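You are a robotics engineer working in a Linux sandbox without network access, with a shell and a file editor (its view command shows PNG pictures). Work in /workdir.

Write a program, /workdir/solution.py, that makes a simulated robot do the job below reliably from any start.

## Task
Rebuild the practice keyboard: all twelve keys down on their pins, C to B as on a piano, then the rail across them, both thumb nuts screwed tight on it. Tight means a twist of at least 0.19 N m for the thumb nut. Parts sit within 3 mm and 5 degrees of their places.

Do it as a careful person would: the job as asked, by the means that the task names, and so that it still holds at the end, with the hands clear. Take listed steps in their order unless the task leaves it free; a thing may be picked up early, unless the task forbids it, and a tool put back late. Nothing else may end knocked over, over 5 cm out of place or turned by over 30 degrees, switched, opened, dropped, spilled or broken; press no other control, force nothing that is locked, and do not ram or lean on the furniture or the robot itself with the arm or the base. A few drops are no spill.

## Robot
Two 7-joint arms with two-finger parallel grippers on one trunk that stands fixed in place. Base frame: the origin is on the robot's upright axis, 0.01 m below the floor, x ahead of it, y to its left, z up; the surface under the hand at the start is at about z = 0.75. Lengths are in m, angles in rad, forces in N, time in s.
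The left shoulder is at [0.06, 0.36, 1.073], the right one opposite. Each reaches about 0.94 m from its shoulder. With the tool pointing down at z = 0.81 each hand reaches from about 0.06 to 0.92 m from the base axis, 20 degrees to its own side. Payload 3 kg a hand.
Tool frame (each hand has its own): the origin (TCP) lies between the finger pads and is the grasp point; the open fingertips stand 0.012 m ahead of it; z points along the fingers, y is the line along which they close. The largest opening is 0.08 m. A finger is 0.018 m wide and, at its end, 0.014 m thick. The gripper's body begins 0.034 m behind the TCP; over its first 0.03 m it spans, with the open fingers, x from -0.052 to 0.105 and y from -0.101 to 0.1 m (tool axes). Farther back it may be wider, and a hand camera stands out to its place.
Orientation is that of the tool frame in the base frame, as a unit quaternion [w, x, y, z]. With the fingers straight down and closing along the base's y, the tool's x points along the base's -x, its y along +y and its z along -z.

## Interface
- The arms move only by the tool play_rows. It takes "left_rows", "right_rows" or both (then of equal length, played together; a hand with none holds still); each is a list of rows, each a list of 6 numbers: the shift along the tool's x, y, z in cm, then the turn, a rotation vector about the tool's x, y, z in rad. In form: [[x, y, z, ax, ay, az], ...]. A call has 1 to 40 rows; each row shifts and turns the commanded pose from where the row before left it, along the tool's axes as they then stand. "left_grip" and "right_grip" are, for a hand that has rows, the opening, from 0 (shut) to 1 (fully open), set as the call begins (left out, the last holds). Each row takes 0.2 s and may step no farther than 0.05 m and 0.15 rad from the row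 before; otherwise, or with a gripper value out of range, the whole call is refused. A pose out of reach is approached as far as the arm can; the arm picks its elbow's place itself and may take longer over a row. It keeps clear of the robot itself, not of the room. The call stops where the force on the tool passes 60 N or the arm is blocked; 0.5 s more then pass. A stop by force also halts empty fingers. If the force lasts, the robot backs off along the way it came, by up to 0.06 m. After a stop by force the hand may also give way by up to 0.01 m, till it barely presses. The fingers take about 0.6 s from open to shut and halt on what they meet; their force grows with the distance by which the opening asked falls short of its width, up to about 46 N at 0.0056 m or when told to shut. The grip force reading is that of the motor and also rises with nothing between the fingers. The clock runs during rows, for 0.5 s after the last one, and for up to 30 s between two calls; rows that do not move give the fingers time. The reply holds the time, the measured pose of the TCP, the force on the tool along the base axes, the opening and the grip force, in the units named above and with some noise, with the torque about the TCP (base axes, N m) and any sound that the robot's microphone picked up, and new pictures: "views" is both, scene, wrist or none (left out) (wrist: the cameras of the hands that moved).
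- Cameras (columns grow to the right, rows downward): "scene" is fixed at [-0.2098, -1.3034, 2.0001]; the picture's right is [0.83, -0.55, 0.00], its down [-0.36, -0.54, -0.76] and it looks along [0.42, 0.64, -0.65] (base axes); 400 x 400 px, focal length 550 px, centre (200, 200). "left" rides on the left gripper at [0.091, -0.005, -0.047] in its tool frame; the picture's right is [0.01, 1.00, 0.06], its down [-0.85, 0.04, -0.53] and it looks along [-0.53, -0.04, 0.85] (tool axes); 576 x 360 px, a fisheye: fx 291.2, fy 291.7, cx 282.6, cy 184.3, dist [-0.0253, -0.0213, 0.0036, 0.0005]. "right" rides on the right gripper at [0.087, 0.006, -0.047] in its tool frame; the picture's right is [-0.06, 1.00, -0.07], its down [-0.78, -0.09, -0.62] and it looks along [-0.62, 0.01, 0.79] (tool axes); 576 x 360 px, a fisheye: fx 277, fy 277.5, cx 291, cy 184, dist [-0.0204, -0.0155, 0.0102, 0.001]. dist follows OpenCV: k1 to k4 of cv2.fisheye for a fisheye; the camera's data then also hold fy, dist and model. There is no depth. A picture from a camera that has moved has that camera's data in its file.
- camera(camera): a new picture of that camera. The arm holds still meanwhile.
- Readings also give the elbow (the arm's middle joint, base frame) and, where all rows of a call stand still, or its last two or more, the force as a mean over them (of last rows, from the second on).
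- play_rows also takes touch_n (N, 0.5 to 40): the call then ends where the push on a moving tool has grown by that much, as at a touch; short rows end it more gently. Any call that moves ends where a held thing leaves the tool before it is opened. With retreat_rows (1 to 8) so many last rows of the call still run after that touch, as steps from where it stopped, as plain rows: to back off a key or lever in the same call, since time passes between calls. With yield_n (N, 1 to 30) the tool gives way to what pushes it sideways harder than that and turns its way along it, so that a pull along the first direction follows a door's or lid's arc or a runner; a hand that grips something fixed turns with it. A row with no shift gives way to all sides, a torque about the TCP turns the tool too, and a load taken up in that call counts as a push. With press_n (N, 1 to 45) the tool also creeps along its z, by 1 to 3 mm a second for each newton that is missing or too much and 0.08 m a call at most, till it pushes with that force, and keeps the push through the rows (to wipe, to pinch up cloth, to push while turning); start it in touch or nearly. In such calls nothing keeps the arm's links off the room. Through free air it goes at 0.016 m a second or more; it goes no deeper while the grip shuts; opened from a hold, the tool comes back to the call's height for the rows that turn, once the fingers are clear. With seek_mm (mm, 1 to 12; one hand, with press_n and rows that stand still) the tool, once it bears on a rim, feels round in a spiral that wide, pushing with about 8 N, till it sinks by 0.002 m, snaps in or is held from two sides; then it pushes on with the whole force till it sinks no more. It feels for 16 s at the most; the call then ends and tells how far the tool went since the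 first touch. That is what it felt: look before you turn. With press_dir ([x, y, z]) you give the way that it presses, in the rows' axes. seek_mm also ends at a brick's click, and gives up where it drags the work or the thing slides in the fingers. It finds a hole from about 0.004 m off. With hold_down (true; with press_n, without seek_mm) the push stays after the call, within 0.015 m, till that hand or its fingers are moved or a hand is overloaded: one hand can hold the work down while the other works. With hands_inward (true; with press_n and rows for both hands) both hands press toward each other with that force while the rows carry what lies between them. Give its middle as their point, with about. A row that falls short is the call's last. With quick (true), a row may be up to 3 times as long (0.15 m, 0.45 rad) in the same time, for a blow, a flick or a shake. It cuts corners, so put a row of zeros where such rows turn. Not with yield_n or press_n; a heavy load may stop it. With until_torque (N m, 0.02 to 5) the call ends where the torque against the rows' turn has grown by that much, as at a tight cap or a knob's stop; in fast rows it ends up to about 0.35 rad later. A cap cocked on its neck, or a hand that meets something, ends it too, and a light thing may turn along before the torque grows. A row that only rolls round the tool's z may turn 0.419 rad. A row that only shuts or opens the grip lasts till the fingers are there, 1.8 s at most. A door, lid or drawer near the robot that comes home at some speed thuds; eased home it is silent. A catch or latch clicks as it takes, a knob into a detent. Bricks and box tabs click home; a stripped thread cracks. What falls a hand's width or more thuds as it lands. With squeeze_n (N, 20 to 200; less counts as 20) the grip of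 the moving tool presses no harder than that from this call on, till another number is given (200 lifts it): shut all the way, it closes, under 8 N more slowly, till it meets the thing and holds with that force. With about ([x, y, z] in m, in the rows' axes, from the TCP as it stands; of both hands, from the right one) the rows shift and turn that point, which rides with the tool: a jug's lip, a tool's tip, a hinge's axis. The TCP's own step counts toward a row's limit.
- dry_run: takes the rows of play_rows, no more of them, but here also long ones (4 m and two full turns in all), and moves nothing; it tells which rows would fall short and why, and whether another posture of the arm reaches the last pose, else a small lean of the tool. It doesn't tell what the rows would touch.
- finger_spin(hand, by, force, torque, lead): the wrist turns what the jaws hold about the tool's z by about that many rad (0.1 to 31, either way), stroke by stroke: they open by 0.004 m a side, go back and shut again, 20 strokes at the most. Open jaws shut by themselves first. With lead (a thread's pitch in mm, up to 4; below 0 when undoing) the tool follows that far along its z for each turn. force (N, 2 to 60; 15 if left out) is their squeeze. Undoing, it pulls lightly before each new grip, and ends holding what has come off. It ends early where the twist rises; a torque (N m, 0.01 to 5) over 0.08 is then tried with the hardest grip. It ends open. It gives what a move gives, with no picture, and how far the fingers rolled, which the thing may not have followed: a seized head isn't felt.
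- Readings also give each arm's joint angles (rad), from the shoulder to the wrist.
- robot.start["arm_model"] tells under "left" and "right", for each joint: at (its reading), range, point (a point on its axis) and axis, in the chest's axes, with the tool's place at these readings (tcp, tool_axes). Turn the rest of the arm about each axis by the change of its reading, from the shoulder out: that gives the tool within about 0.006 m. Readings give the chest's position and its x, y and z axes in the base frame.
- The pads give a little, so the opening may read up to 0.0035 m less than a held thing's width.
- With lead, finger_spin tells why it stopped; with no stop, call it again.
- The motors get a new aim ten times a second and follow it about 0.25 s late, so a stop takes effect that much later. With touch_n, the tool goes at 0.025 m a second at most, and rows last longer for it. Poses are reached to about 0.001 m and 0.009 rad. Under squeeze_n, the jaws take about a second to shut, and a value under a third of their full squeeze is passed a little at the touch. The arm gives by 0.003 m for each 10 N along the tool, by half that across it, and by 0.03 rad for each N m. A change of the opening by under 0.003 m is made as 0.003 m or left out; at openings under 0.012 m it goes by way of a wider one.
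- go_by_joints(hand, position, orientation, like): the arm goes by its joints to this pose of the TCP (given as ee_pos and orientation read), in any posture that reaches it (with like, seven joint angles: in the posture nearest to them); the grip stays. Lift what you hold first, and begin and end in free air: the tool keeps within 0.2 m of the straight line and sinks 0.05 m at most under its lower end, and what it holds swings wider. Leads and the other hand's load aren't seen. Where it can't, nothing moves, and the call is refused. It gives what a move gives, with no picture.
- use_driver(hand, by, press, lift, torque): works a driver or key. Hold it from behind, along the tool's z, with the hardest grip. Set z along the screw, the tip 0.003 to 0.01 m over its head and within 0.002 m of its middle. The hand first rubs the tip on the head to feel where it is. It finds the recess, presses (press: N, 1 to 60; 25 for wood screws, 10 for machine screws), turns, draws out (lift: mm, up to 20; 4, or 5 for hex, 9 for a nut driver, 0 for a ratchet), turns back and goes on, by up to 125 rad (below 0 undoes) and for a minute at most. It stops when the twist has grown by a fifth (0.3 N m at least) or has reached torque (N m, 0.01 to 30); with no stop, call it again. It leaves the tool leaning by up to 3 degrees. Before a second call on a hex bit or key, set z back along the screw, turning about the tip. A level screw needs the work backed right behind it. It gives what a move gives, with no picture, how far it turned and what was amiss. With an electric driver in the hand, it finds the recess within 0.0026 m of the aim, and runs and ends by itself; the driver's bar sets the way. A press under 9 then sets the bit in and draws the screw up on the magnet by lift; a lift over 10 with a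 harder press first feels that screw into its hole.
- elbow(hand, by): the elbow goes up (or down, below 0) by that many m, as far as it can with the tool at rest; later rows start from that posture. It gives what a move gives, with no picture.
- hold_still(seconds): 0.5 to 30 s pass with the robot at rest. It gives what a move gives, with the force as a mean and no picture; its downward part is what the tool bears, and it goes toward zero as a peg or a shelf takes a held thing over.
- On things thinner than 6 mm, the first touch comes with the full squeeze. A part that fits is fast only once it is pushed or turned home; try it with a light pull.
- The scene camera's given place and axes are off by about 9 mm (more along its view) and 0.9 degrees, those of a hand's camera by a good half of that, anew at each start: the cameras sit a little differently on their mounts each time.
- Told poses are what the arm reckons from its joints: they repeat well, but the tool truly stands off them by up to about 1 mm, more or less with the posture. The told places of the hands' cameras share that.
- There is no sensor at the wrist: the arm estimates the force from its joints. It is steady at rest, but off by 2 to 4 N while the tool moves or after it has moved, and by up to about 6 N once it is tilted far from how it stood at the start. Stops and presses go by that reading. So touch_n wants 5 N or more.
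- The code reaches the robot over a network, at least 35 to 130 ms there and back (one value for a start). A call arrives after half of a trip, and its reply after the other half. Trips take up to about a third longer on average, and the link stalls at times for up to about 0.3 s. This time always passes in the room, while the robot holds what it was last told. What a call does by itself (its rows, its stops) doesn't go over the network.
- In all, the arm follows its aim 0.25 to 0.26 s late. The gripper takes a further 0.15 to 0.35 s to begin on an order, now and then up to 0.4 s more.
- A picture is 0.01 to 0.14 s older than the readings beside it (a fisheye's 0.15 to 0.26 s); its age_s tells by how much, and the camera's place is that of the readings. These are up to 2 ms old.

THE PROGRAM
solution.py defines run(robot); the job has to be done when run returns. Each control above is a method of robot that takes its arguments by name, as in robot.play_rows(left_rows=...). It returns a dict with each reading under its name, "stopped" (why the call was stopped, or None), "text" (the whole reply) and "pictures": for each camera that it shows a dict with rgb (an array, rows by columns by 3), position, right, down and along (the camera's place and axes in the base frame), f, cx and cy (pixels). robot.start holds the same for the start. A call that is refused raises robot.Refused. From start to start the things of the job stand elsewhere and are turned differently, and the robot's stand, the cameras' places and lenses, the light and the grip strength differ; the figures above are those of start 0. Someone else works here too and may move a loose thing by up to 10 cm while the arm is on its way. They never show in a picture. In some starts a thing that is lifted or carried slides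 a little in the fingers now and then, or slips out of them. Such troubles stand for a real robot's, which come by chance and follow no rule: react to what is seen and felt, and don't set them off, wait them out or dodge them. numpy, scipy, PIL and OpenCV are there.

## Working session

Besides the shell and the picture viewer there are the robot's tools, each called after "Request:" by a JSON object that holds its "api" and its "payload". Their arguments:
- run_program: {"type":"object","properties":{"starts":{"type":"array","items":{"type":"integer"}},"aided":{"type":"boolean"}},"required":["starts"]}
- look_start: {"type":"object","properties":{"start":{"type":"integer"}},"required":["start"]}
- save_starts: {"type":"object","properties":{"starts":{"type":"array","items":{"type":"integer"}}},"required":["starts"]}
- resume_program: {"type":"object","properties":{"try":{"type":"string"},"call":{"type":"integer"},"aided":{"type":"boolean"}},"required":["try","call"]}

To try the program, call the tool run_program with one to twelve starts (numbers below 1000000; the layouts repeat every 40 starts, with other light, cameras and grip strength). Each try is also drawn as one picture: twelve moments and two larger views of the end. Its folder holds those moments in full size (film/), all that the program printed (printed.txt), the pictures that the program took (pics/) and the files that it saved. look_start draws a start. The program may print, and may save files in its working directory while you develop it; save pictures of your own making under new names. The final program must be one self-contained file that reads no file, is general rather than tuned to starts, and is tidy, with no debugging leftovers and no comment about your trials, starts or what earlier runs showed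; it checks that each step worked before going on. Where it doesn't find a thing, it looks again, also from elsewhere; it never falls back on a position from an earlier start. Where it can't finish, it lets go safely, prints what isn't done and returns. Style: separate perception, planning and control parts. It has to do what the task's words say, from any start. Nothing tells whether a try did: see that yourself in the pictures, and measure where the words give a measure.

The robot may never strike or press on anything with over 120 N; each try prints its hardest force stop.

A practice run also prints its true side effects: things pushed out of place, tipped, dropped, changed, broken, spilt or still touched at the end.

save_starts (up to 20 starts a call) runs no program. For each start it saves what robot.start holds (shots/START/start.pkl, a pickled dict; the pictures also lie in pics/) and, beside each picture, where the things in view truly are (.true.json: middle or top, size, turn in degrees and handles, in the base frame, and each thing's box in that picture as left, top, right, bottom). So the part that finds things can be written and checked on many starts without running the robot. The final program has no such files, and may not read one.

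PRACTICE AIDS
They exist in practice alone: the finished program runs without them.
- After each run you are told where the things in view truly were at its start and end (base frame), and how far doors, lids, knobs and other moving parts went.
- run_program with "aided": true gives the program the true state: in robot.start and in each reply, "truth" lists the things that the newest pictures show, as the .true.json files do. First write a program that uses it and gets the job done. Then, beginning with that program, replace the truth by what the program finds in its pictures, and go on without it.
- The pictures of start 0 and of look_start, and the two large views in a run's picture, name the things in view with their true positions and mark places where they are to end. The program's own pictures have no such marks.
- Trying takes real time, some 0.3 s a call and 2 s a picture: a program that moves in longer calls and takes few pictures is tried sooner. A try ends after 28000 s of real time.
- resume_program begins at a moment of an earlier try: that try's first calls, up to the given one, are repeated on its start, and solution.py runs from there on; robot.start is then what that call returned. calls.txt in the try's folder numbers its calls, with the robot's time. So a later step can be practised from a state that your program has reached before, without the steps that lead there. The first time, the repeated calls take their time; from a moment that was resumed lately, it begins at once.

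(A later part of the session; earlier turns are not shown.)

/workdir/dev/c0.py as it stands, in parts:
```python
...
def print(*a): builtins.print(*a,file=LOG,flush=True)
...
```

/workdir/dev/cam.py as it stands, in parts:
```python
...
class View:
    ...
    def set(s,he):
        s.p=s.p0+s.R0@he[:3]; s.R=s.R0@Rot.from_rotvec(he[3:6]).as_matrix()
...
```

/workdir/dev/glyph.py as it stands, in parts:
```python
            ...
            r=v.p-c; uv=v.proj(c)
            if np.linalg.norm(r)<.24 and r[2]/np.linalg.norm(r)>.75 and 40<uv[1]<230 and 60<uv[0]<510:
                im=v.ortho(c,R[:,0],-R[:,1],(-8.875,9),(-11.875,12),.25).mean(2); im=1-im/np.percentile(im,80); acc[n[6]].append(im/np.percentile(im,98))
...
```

View /workdir/v/a.png

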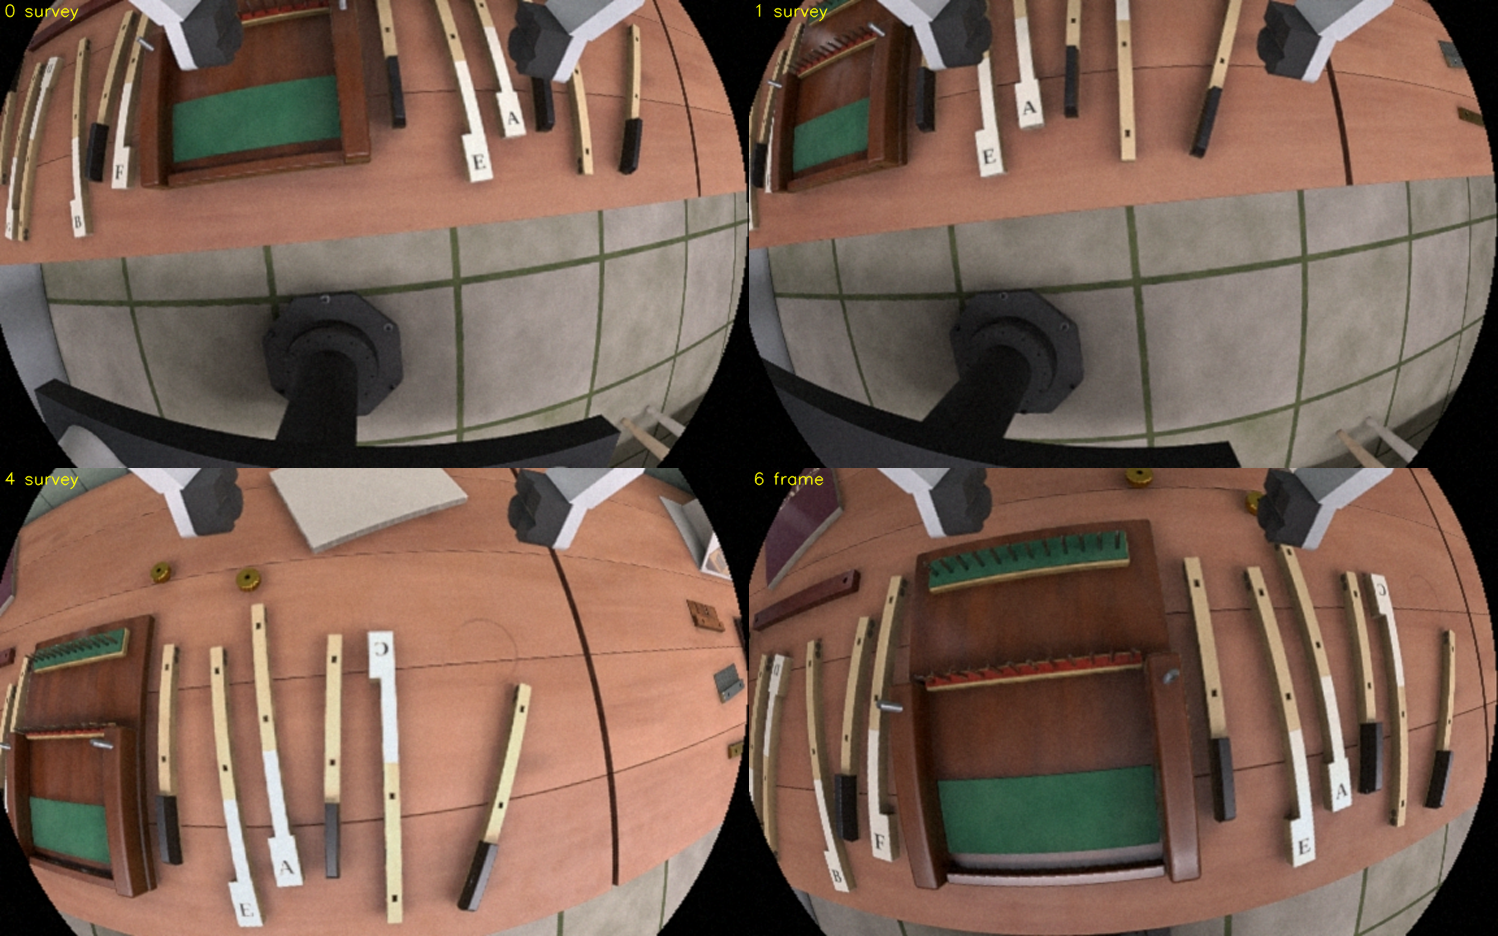

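View /workdir/v/m.png

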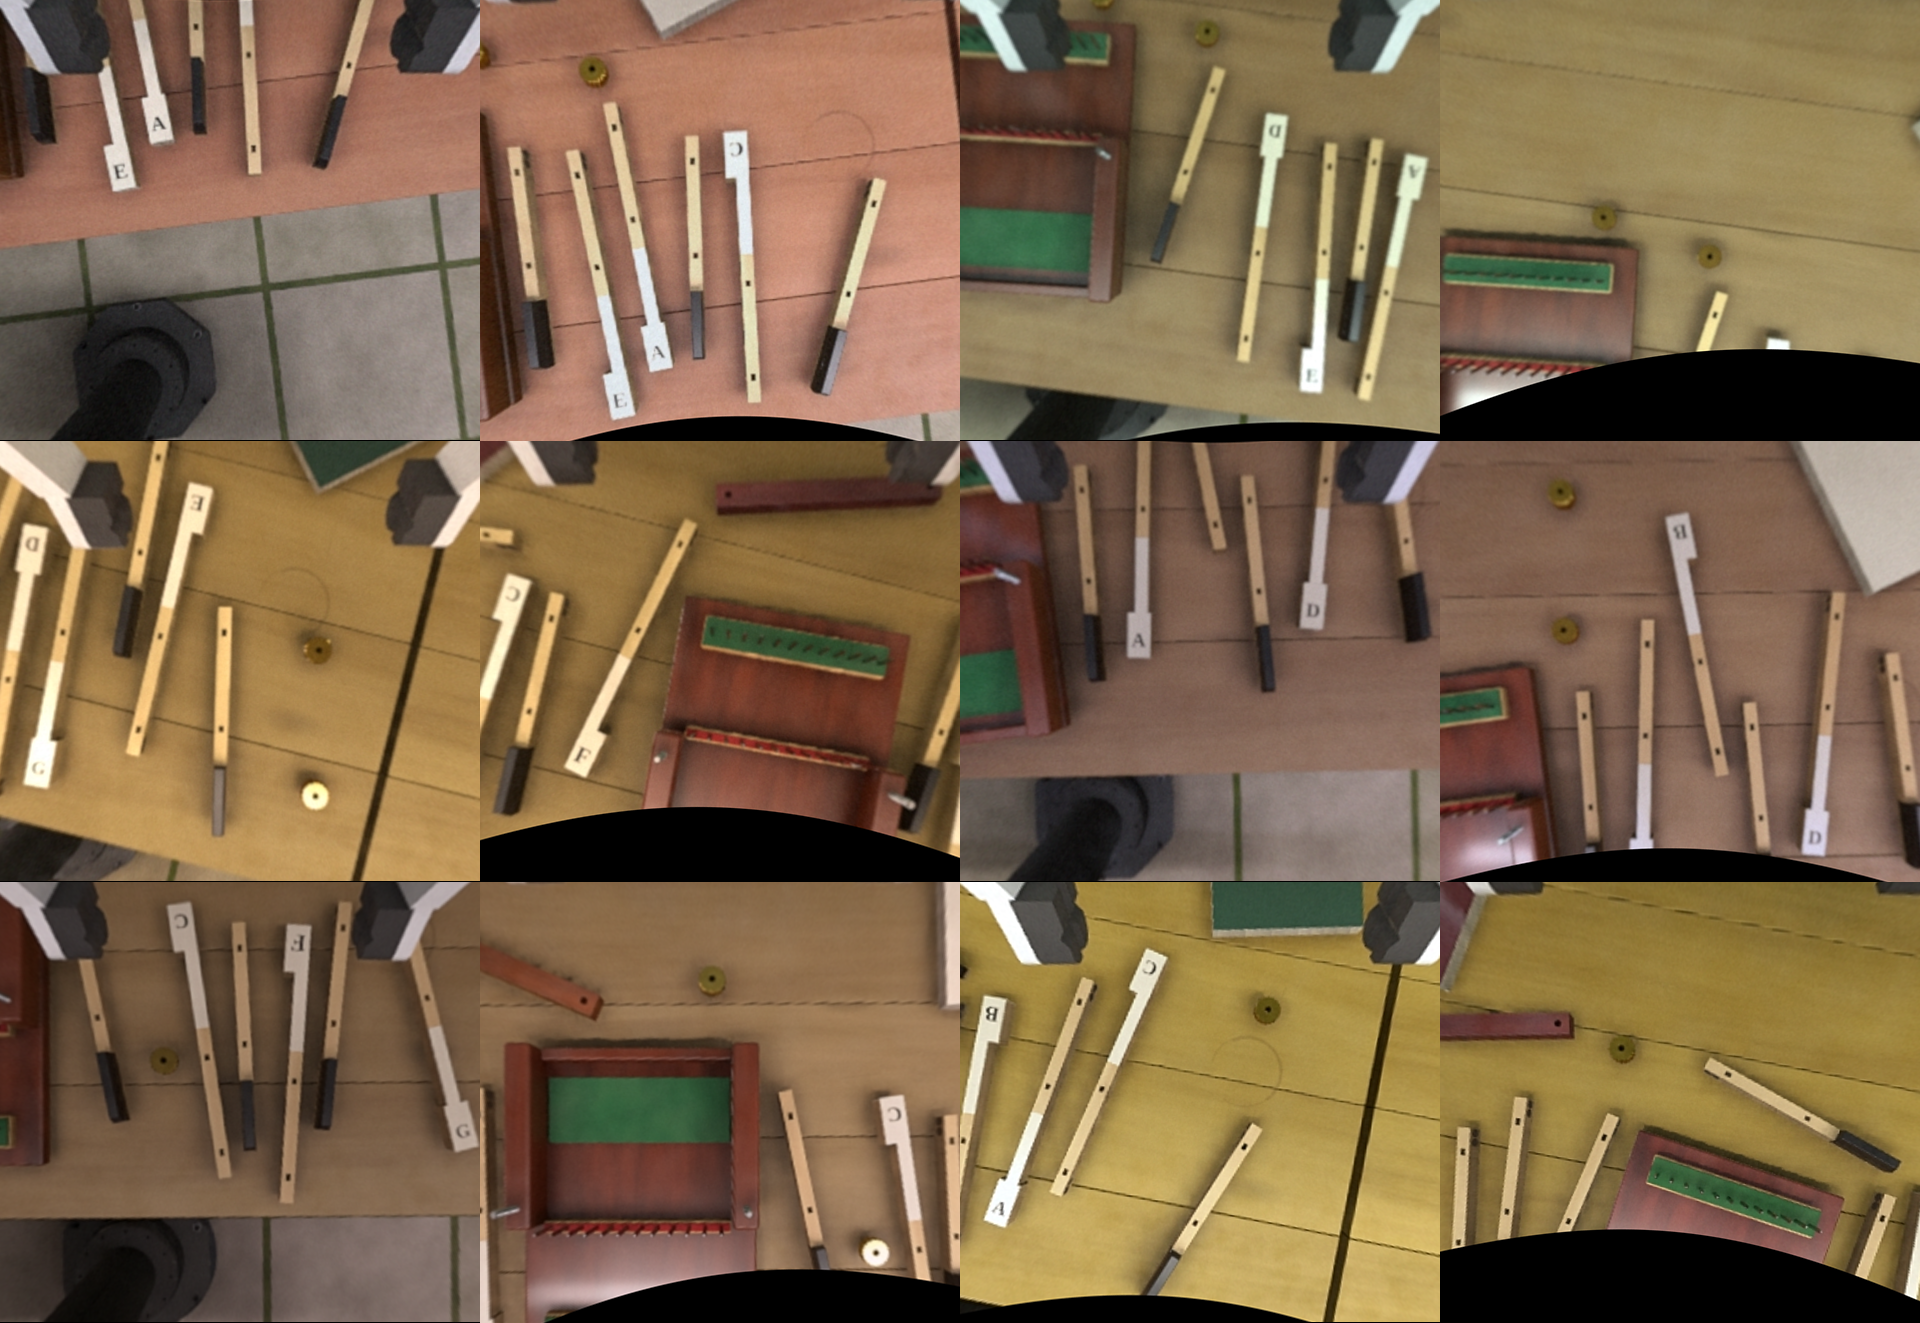

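```bash
cd /workdir && df -h . | tail -1; ls runs/007_start0 runs/007_start0/pics | head -30 | tr '\n' ' '; ls runs/004_start0/pics | wc -l; cut -c1-170 runs/007_start0/log.txt | head -32; cp dev/cal2.pkl /tmp/cal2.pkl; (timeout 500 python dev/fit2.py 0.001 | grep '^{' )
```

```text
/dev/vda        252G  1.8G   80G   3% /
runs/007_start0: calls.txt film film.png log.txt pics pics.pkl printed.txt solution.py  runs/007_start0/pics: 000_left.json 000_left.png 000_right.json 000_right.png 000_scene.json 000_scene.png 018_right.json 018_right.png 033_left.json 033_left.png 035_left.json 035_left.png 038_left.json 038_left.png 050_right.json 050_right.png 052_right.json 052_right.png 055_right.json 54
a t 9.0 p [213.   -1.5 120.2] e [-0.  -0.5  0.2] [0. 2. 5.] F [-0.9, -0.6, 1.1] T -0.01 op 0.026 0.1 [] 
wig t 10.0 p [212.8  -1.3 121. ] e [ 0.2 -0.4  1. ] [0. 2. 3.] F [-0.1, 0.3, 0.9] T 0.02 op 0.026 0.1 [] 
at key t 12.5 p [213.1  -2.1  20.1] e [-0.6 -0.4  0.1] [0. 2. 3.] F [-1.3, 0.6, 0.4] T -0.08 op 0.026 0.0 [] 
b t 20.4 p [ 78.4  46.5 120.9] e [-0.2  0.2  0.9] [-2.  0. 11.] F [-1.5, 0.9, -1.0] T 0.04 op 0.0112 45.9 [] 
hover t 21.2 p [78.3 47.  83.4] e [0.3 0.1 0.4] [-2. -2.  1.] F [-0.7, 1.4, 0.1] T 0.02 op 0.0112 45.9 [] 
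wig t 22.2 p [78.5 46.5 83.5] e [-0.2  0.1  0.5] [-2. -2.  1.] F [-0.5, -0.3, 0.1] T -0.16 op 0.0112 46.6 [] 
down t 23.9 p [77.1 46.3 60.1] e [0.1 1.5 1.1] [-1. -4.  1.] F [0.2, 2.3, 1.1] T -0.04 op 0.0112 45.8 [] 
open t 25.1 p [78.4 46.9 59.2] e [0.2 0.1 0.2] [-0. -2.  1.] F [-0.3, 0.0, 1.1] T 0.04 op 0.0213 0.1 [] 
[([0.471, -0.166, 0.788], -109.0, 0, [0.78, 0.796])]
c t 34.3 p [-314.2  186.9  115.8] e [0.7 2.3 0.3] [1. 1. 4.] F [-0.3, 2.2, 0.2] T 0.12 op 0.04 0.2 [] 
wig t 36.1 p [-313.1  186.9  115.3] e [ 0.3  1.3 -0.2] [ 1.  1. -1.] F [0.4, 0.6, 0.2] T 0.15 op 0.04 0.1 [] 
at rail t 38.6 p [-313.1  187.    15.1] e [ 0.4  1.2 -0.4] [ 1.  1. -1.] F [-1.0, 1.5, -0.4] T 0.06 op 0.04 0.0 [] 
closed t 39.8 p [-313.2  187.    15.2] e [ 0.4  1.3 -0.3] [ 1.  1. -1.] F [-1.1, 1.2, -0.1] T 0.08 op 0.0211 45.9 [] 
d t 44.7 p [-0.4 -3.9 96.5] e [-0.4  0.5 -0.5] [-0. -3. -2.] F [-0.3, 1.4, 0.0] T 0.08 op 0.0211 45.7 [] 
wig t 45.7 p [-0.6 -3.7 96.6] e [-0.1  0.7 -0.4] [-0. -3. -2.] F [0.2, 0.7, -0.7] T 0.07 op 0.0211 46.5 [] 
[([0.489, -0.098, 0.838], -109.0, 0, [0.831, 0.845])]
down t 48.0 p [-0.7 -3.8 71.2] e [0. 0. 0.] [0. 0. 0.] F [-0.2, 1.5, 1.8] T 0.25 op 0.0211 45.6 ["stopped in row 7 (left hand): the force on the tool changed by as much a
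[([0.489, -0.098, 0.813], -109.0, 0, [0.806, 0.82])]
[([0.49, -0.098, 0.806], -109.0, 0, [0.799, 0.813])]
at nut t 58.0 p [455.5 249.1  17.4] e [0.  0.4 0.4] [4. 2. 6.] F [-1.2, 0.9, 1.8] T 0.05 op 0.0403 0.0 [] 
closed t 59.0 p [455.4 249.1  17.3] e [0.  0.5 0.3] [4. 2. 6.] F [-1.3, 1.0, 1.9] T 0.05 op 0.0249 46.0 [] 
e t 64.8 p [ 97.9  -3.7 100.5] e [-0.6 -0.8  1.5] [ 2. -0.  7.] F [-0.6, 0.2, -0.7] T -0.04 op 0.0249 45.8 [] 
wig t 66.6 p [ 98.1  -4.7 100.1] e [-1.6 -0.7  1.1] [-0.  0.  5.] F [0.2, 0.4, 0.5] T 0.06 op 0.0249 45.6 [] 
[([0.746, -0.024, 0.758], 19.0, 0, [0.75, 0.766]), ([0.458, -0.19, 0.84], -154.0, 0, [0.832, 0.848])]
down t 68.9 p [98.1 -4.6 88.2] e [0. 0. 0.] [0. 0. 0.] F [-0.4, 1.2, 1.0] T 0.08 op 0.0249 45.6 ["stopped in row 7 (right hand): the force on the tool changed by as much 
[([0.746, -0.024, 0.758], 19.0, 0, [0.75, 0.766]), ([0.458, -0.19, 0.828], -154.0, 0, [0.82, 0.837])]
spin t 97.2 p [98.2 -5.2 87.1] e [0. 0. 0.] [0. 0. 0.] F [-0.7, -0.3, 1.6] T 0.05 op 0.0392 0.1 ['fingers rolled: 6.004', 'strokes: 3'] 
['stopped', 'text', 'clock', 'chest position', 'chest axes', 'fingers rolled', 'strokes', 'truth', 'pictures']
[([0.746, -0.024, 0.758], 19.0, 0, [0.75, 0.766]), ([0.458, -0.19, 0.828], -138.0, 0, [0.819, 0.836])]
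spin t 164.2 p [97.7 -6.4 83.8] e [0. 0. 0.] [0. 0. 0.] F [-0.8, 1.1, 0.8] T 0.04 op 0.0392 0.1 ['fingers rolled: 17.104', 'strokes: 6'] 
['stopped', 'text', 'clock', 'chest position', 'chest axes', 'fingers rolled', 'strokes', 'truth', 'pictures']
[([0.746, -0.024, 0.758], 19.0, 0, [0.75, 0.766]), ([0.457, -0.19, 0.825], -38.0, 0, [0.817, 0.833])]
{'fx': 83.51, 'fy0': -120.06, 'fy1': -60.12, 'fz': 21.74, 'fzn': 20.21, 'bz': 19.75, 'yb': 16.68, 'bw': 5.98, 'bx': 86.02, 'rw': 3.93, 'rz': 28.74, 'yk': 106.99, 'kw': 15.24, 'kx': 84.67, 'gx': 83.59, 'gw': 12.75, 'gz': 30.05, 'gzn': 27.89, 'ykf': 110.59, 'pitch': 14.27, 'pr': 1.5, 'sx': 96.92, 'sy': -3.45, 'sr': 3.13, 'ox': 108.26, 'oy1': 142.86, 'oz': 16.96, 'ybp': 16.72, 'cx': 106.71, 'cz': 53.91, 'cy': 17.0, 'cyf': -143.0}
{'w': 6.33, 'h': 15.96, 'tail': 115.09, 'wf': -147.39, 'hy': -102.7, 'iv': -28.25, 'h1x': 2.04, 'h1y': 2.78, 'h2x': 2.03, 'h2y': 3.26, 'd': 90.72, 'hw': 11.38, 'bf': -101.51, 'bb': -34.43, 'bh': 27.01, 'btw': 4.51, 'bw_': 6.39, 'bt0': -96.03, 'bt1': -34.59, 'oc': 4.73, 'od': 0.03, 'oe': -4.75, 'of': 5.13, 'og': 1.67, 'oa': -1.7, 'ob': -5.09, 'rl': 108.57, 'rwid': 11.04, 'rh': 13.76, 'rhx': 97.09, 'rr': 3.16}
```

```bash
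cd /workdir && python - <<'E'
import pickle,json,numpy as np
d=pickle.load(open('shots/0/start.pkl','rb'))
print(d['arm_model']['right'])
print(d['arm_model'].keys())
X=[];tl=set();names=set()
for s in range(40):
    T=json.load(open(f'shots/{s}/pics/000_scene.true.json'))['things']
    for t in T:
        names.add(t['name']); tl.add(t.get('tilt'))
        X.append(t['centre'])
X=np.array(X);print(X.min(0),X.max(0),tl,names)
E
sed -i 's/np.linalg.norm(r)<.24 and r\[2\]\/np.linalg.norm(r)>.75/np.linalg.norm(r)<(.24 if n[6]!="c" else .31) and r[2]\/np.linalg.norm(r)>.7/' dev/glyph.py; python dev/glyph.py | sed -n '1p;5,23p'
```

```text
{'at': [-0.0171, -0.14102, 0.00977, 2.25863, 0.00157, 1.02608, -0.0082], 'range': [[-2.86234, 2.86234], [-1.72788, 1.72788], [-2.86234, 2.86234], [0.10472, 3.03687], [-2.86234, 2.86234], [-0.57596, 3.12414], [-3.64774, 2.07694]], 'point': [[0.06, -0.36, 0.0], [0.06, -0.36, 0.0], [0.0156, -0.3592, 0.3129], [0.0973, -0.3598, 0.3245], [0.4682, -0.3627, 0.1952], [0.4682, -0.3627, 0.1952], [0.5559, -0.3635, 0.088]], 'axis': [[0.0, 0.0, 1.0], [0.0171, 0.9999, 0.0], [-0.1405, 0.0024, 0.9901], [0.0074, 1.0, -0.0014], [0.8541, -0.007, -0.52], [0.0081, 1.0, -0.0001], [-0.0022, -0.0001, -1.0]], 'slides': [False, False, False, False, False, False, False], 'tcp': [0.5557, -0.3635, -0.012], 'tool_axes': [[-1.0, -0.0001, 0.0022], [-0.0001, 1.0, -0.0001], [-0.0022, -0.0001, -1.0]]}
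dict_keys(['left', 'right'])
[ 0.36  -0.712  0.737] [0.889 0.644 0.79 ] {0} {'white f key', 'thumb nut', 'white d key', 'white c key', 'white e key', 'practice keyboard frame', 'white g key', 'key rail', 'white a key', 'white b key', 'black key'}
[2, 3, 2, 8, 7, 7, 4]
3 .................. .................. .................. .................. .................. .................. ..................
4 .................. .................. .................. ...++++++++++++... .................. .................. ..................
5 .................. ....++............ ...+###++++++..... ...+####+++++#+... .................. .................. ...+++++.++.......
6 ......++++++##+... ...+##+++++++..... ...+###.....++.... ....+###.....++... ......+++++++..... .......+##+....... ...+####++##+.....
7 .....###.....++... ...+##+...+##+.... ....##+.....+..... ....+###.....++... ....+##+....++.... .......####....... ....+##+..+###....
8 ....+##......++... ....##+....###.... ...+##+........... ....+###.......... ....##+......+.... .......++##+...... ....+##....###....
9 ....##+........... ...+##+....+##+... ...+##+........... ....+###.......... ...+##............ ......++.###...... ....+##+...###....
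10 ...+##+........... ....##+....+##+... ...+###...++...... ....+###....+..... ...###............ ......+..+##...... ....+##+..+##+....
11 ...+##+........... ...+##+....+##+... ...+###+++#+...... ....+###+..++..... ...##+............ .....++..+##+..... ....+##+++##+.....
12 ...+##+........... ...+##+....+##+... ....###...++...... ....+###+++#+..... ...##+.....+++.... .....++...###..... ....+##++++##+....
13 ...+##+........... ...+##+....+##+... ....###........... ....+###...++..... ...###.....+##+... .....#++++###+.... ....+##+...+##+...
14 ...+##+........... ....##+....+##+... ...+##+........... ....+##+....+..... ...+##.....+##.... ....++....+##+.... ....+##+....###...
15 ....###.......+... ....##+....+##.... ....##+......+.... ....+##+.......... ....##+....+##.... ....+......###.... ....+##+....###...
16 ....+##+.....++... ....##+...+##+.... ...+##+......+.... ....+###.......... .....##+...+##.... ...++......+##+... ....+##+....###...
17 .....+##++..+++... ...+##++++++...... ...+###++++++#.... ....+###.......... ......+++++++..... ...++......+###... ....+##+...+##+...
18 .......+++++++.... .................. ...++++++++++..... ...+####++........ .................. ...+........++.... ...++#+++++++.....
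19 .................. .................. .................. .................. .................. .................. ..................
20 .................. .................. .................. .................. .................. .................. ..................
21 .................. .................. .................. .................. .................. .................. ..................
```

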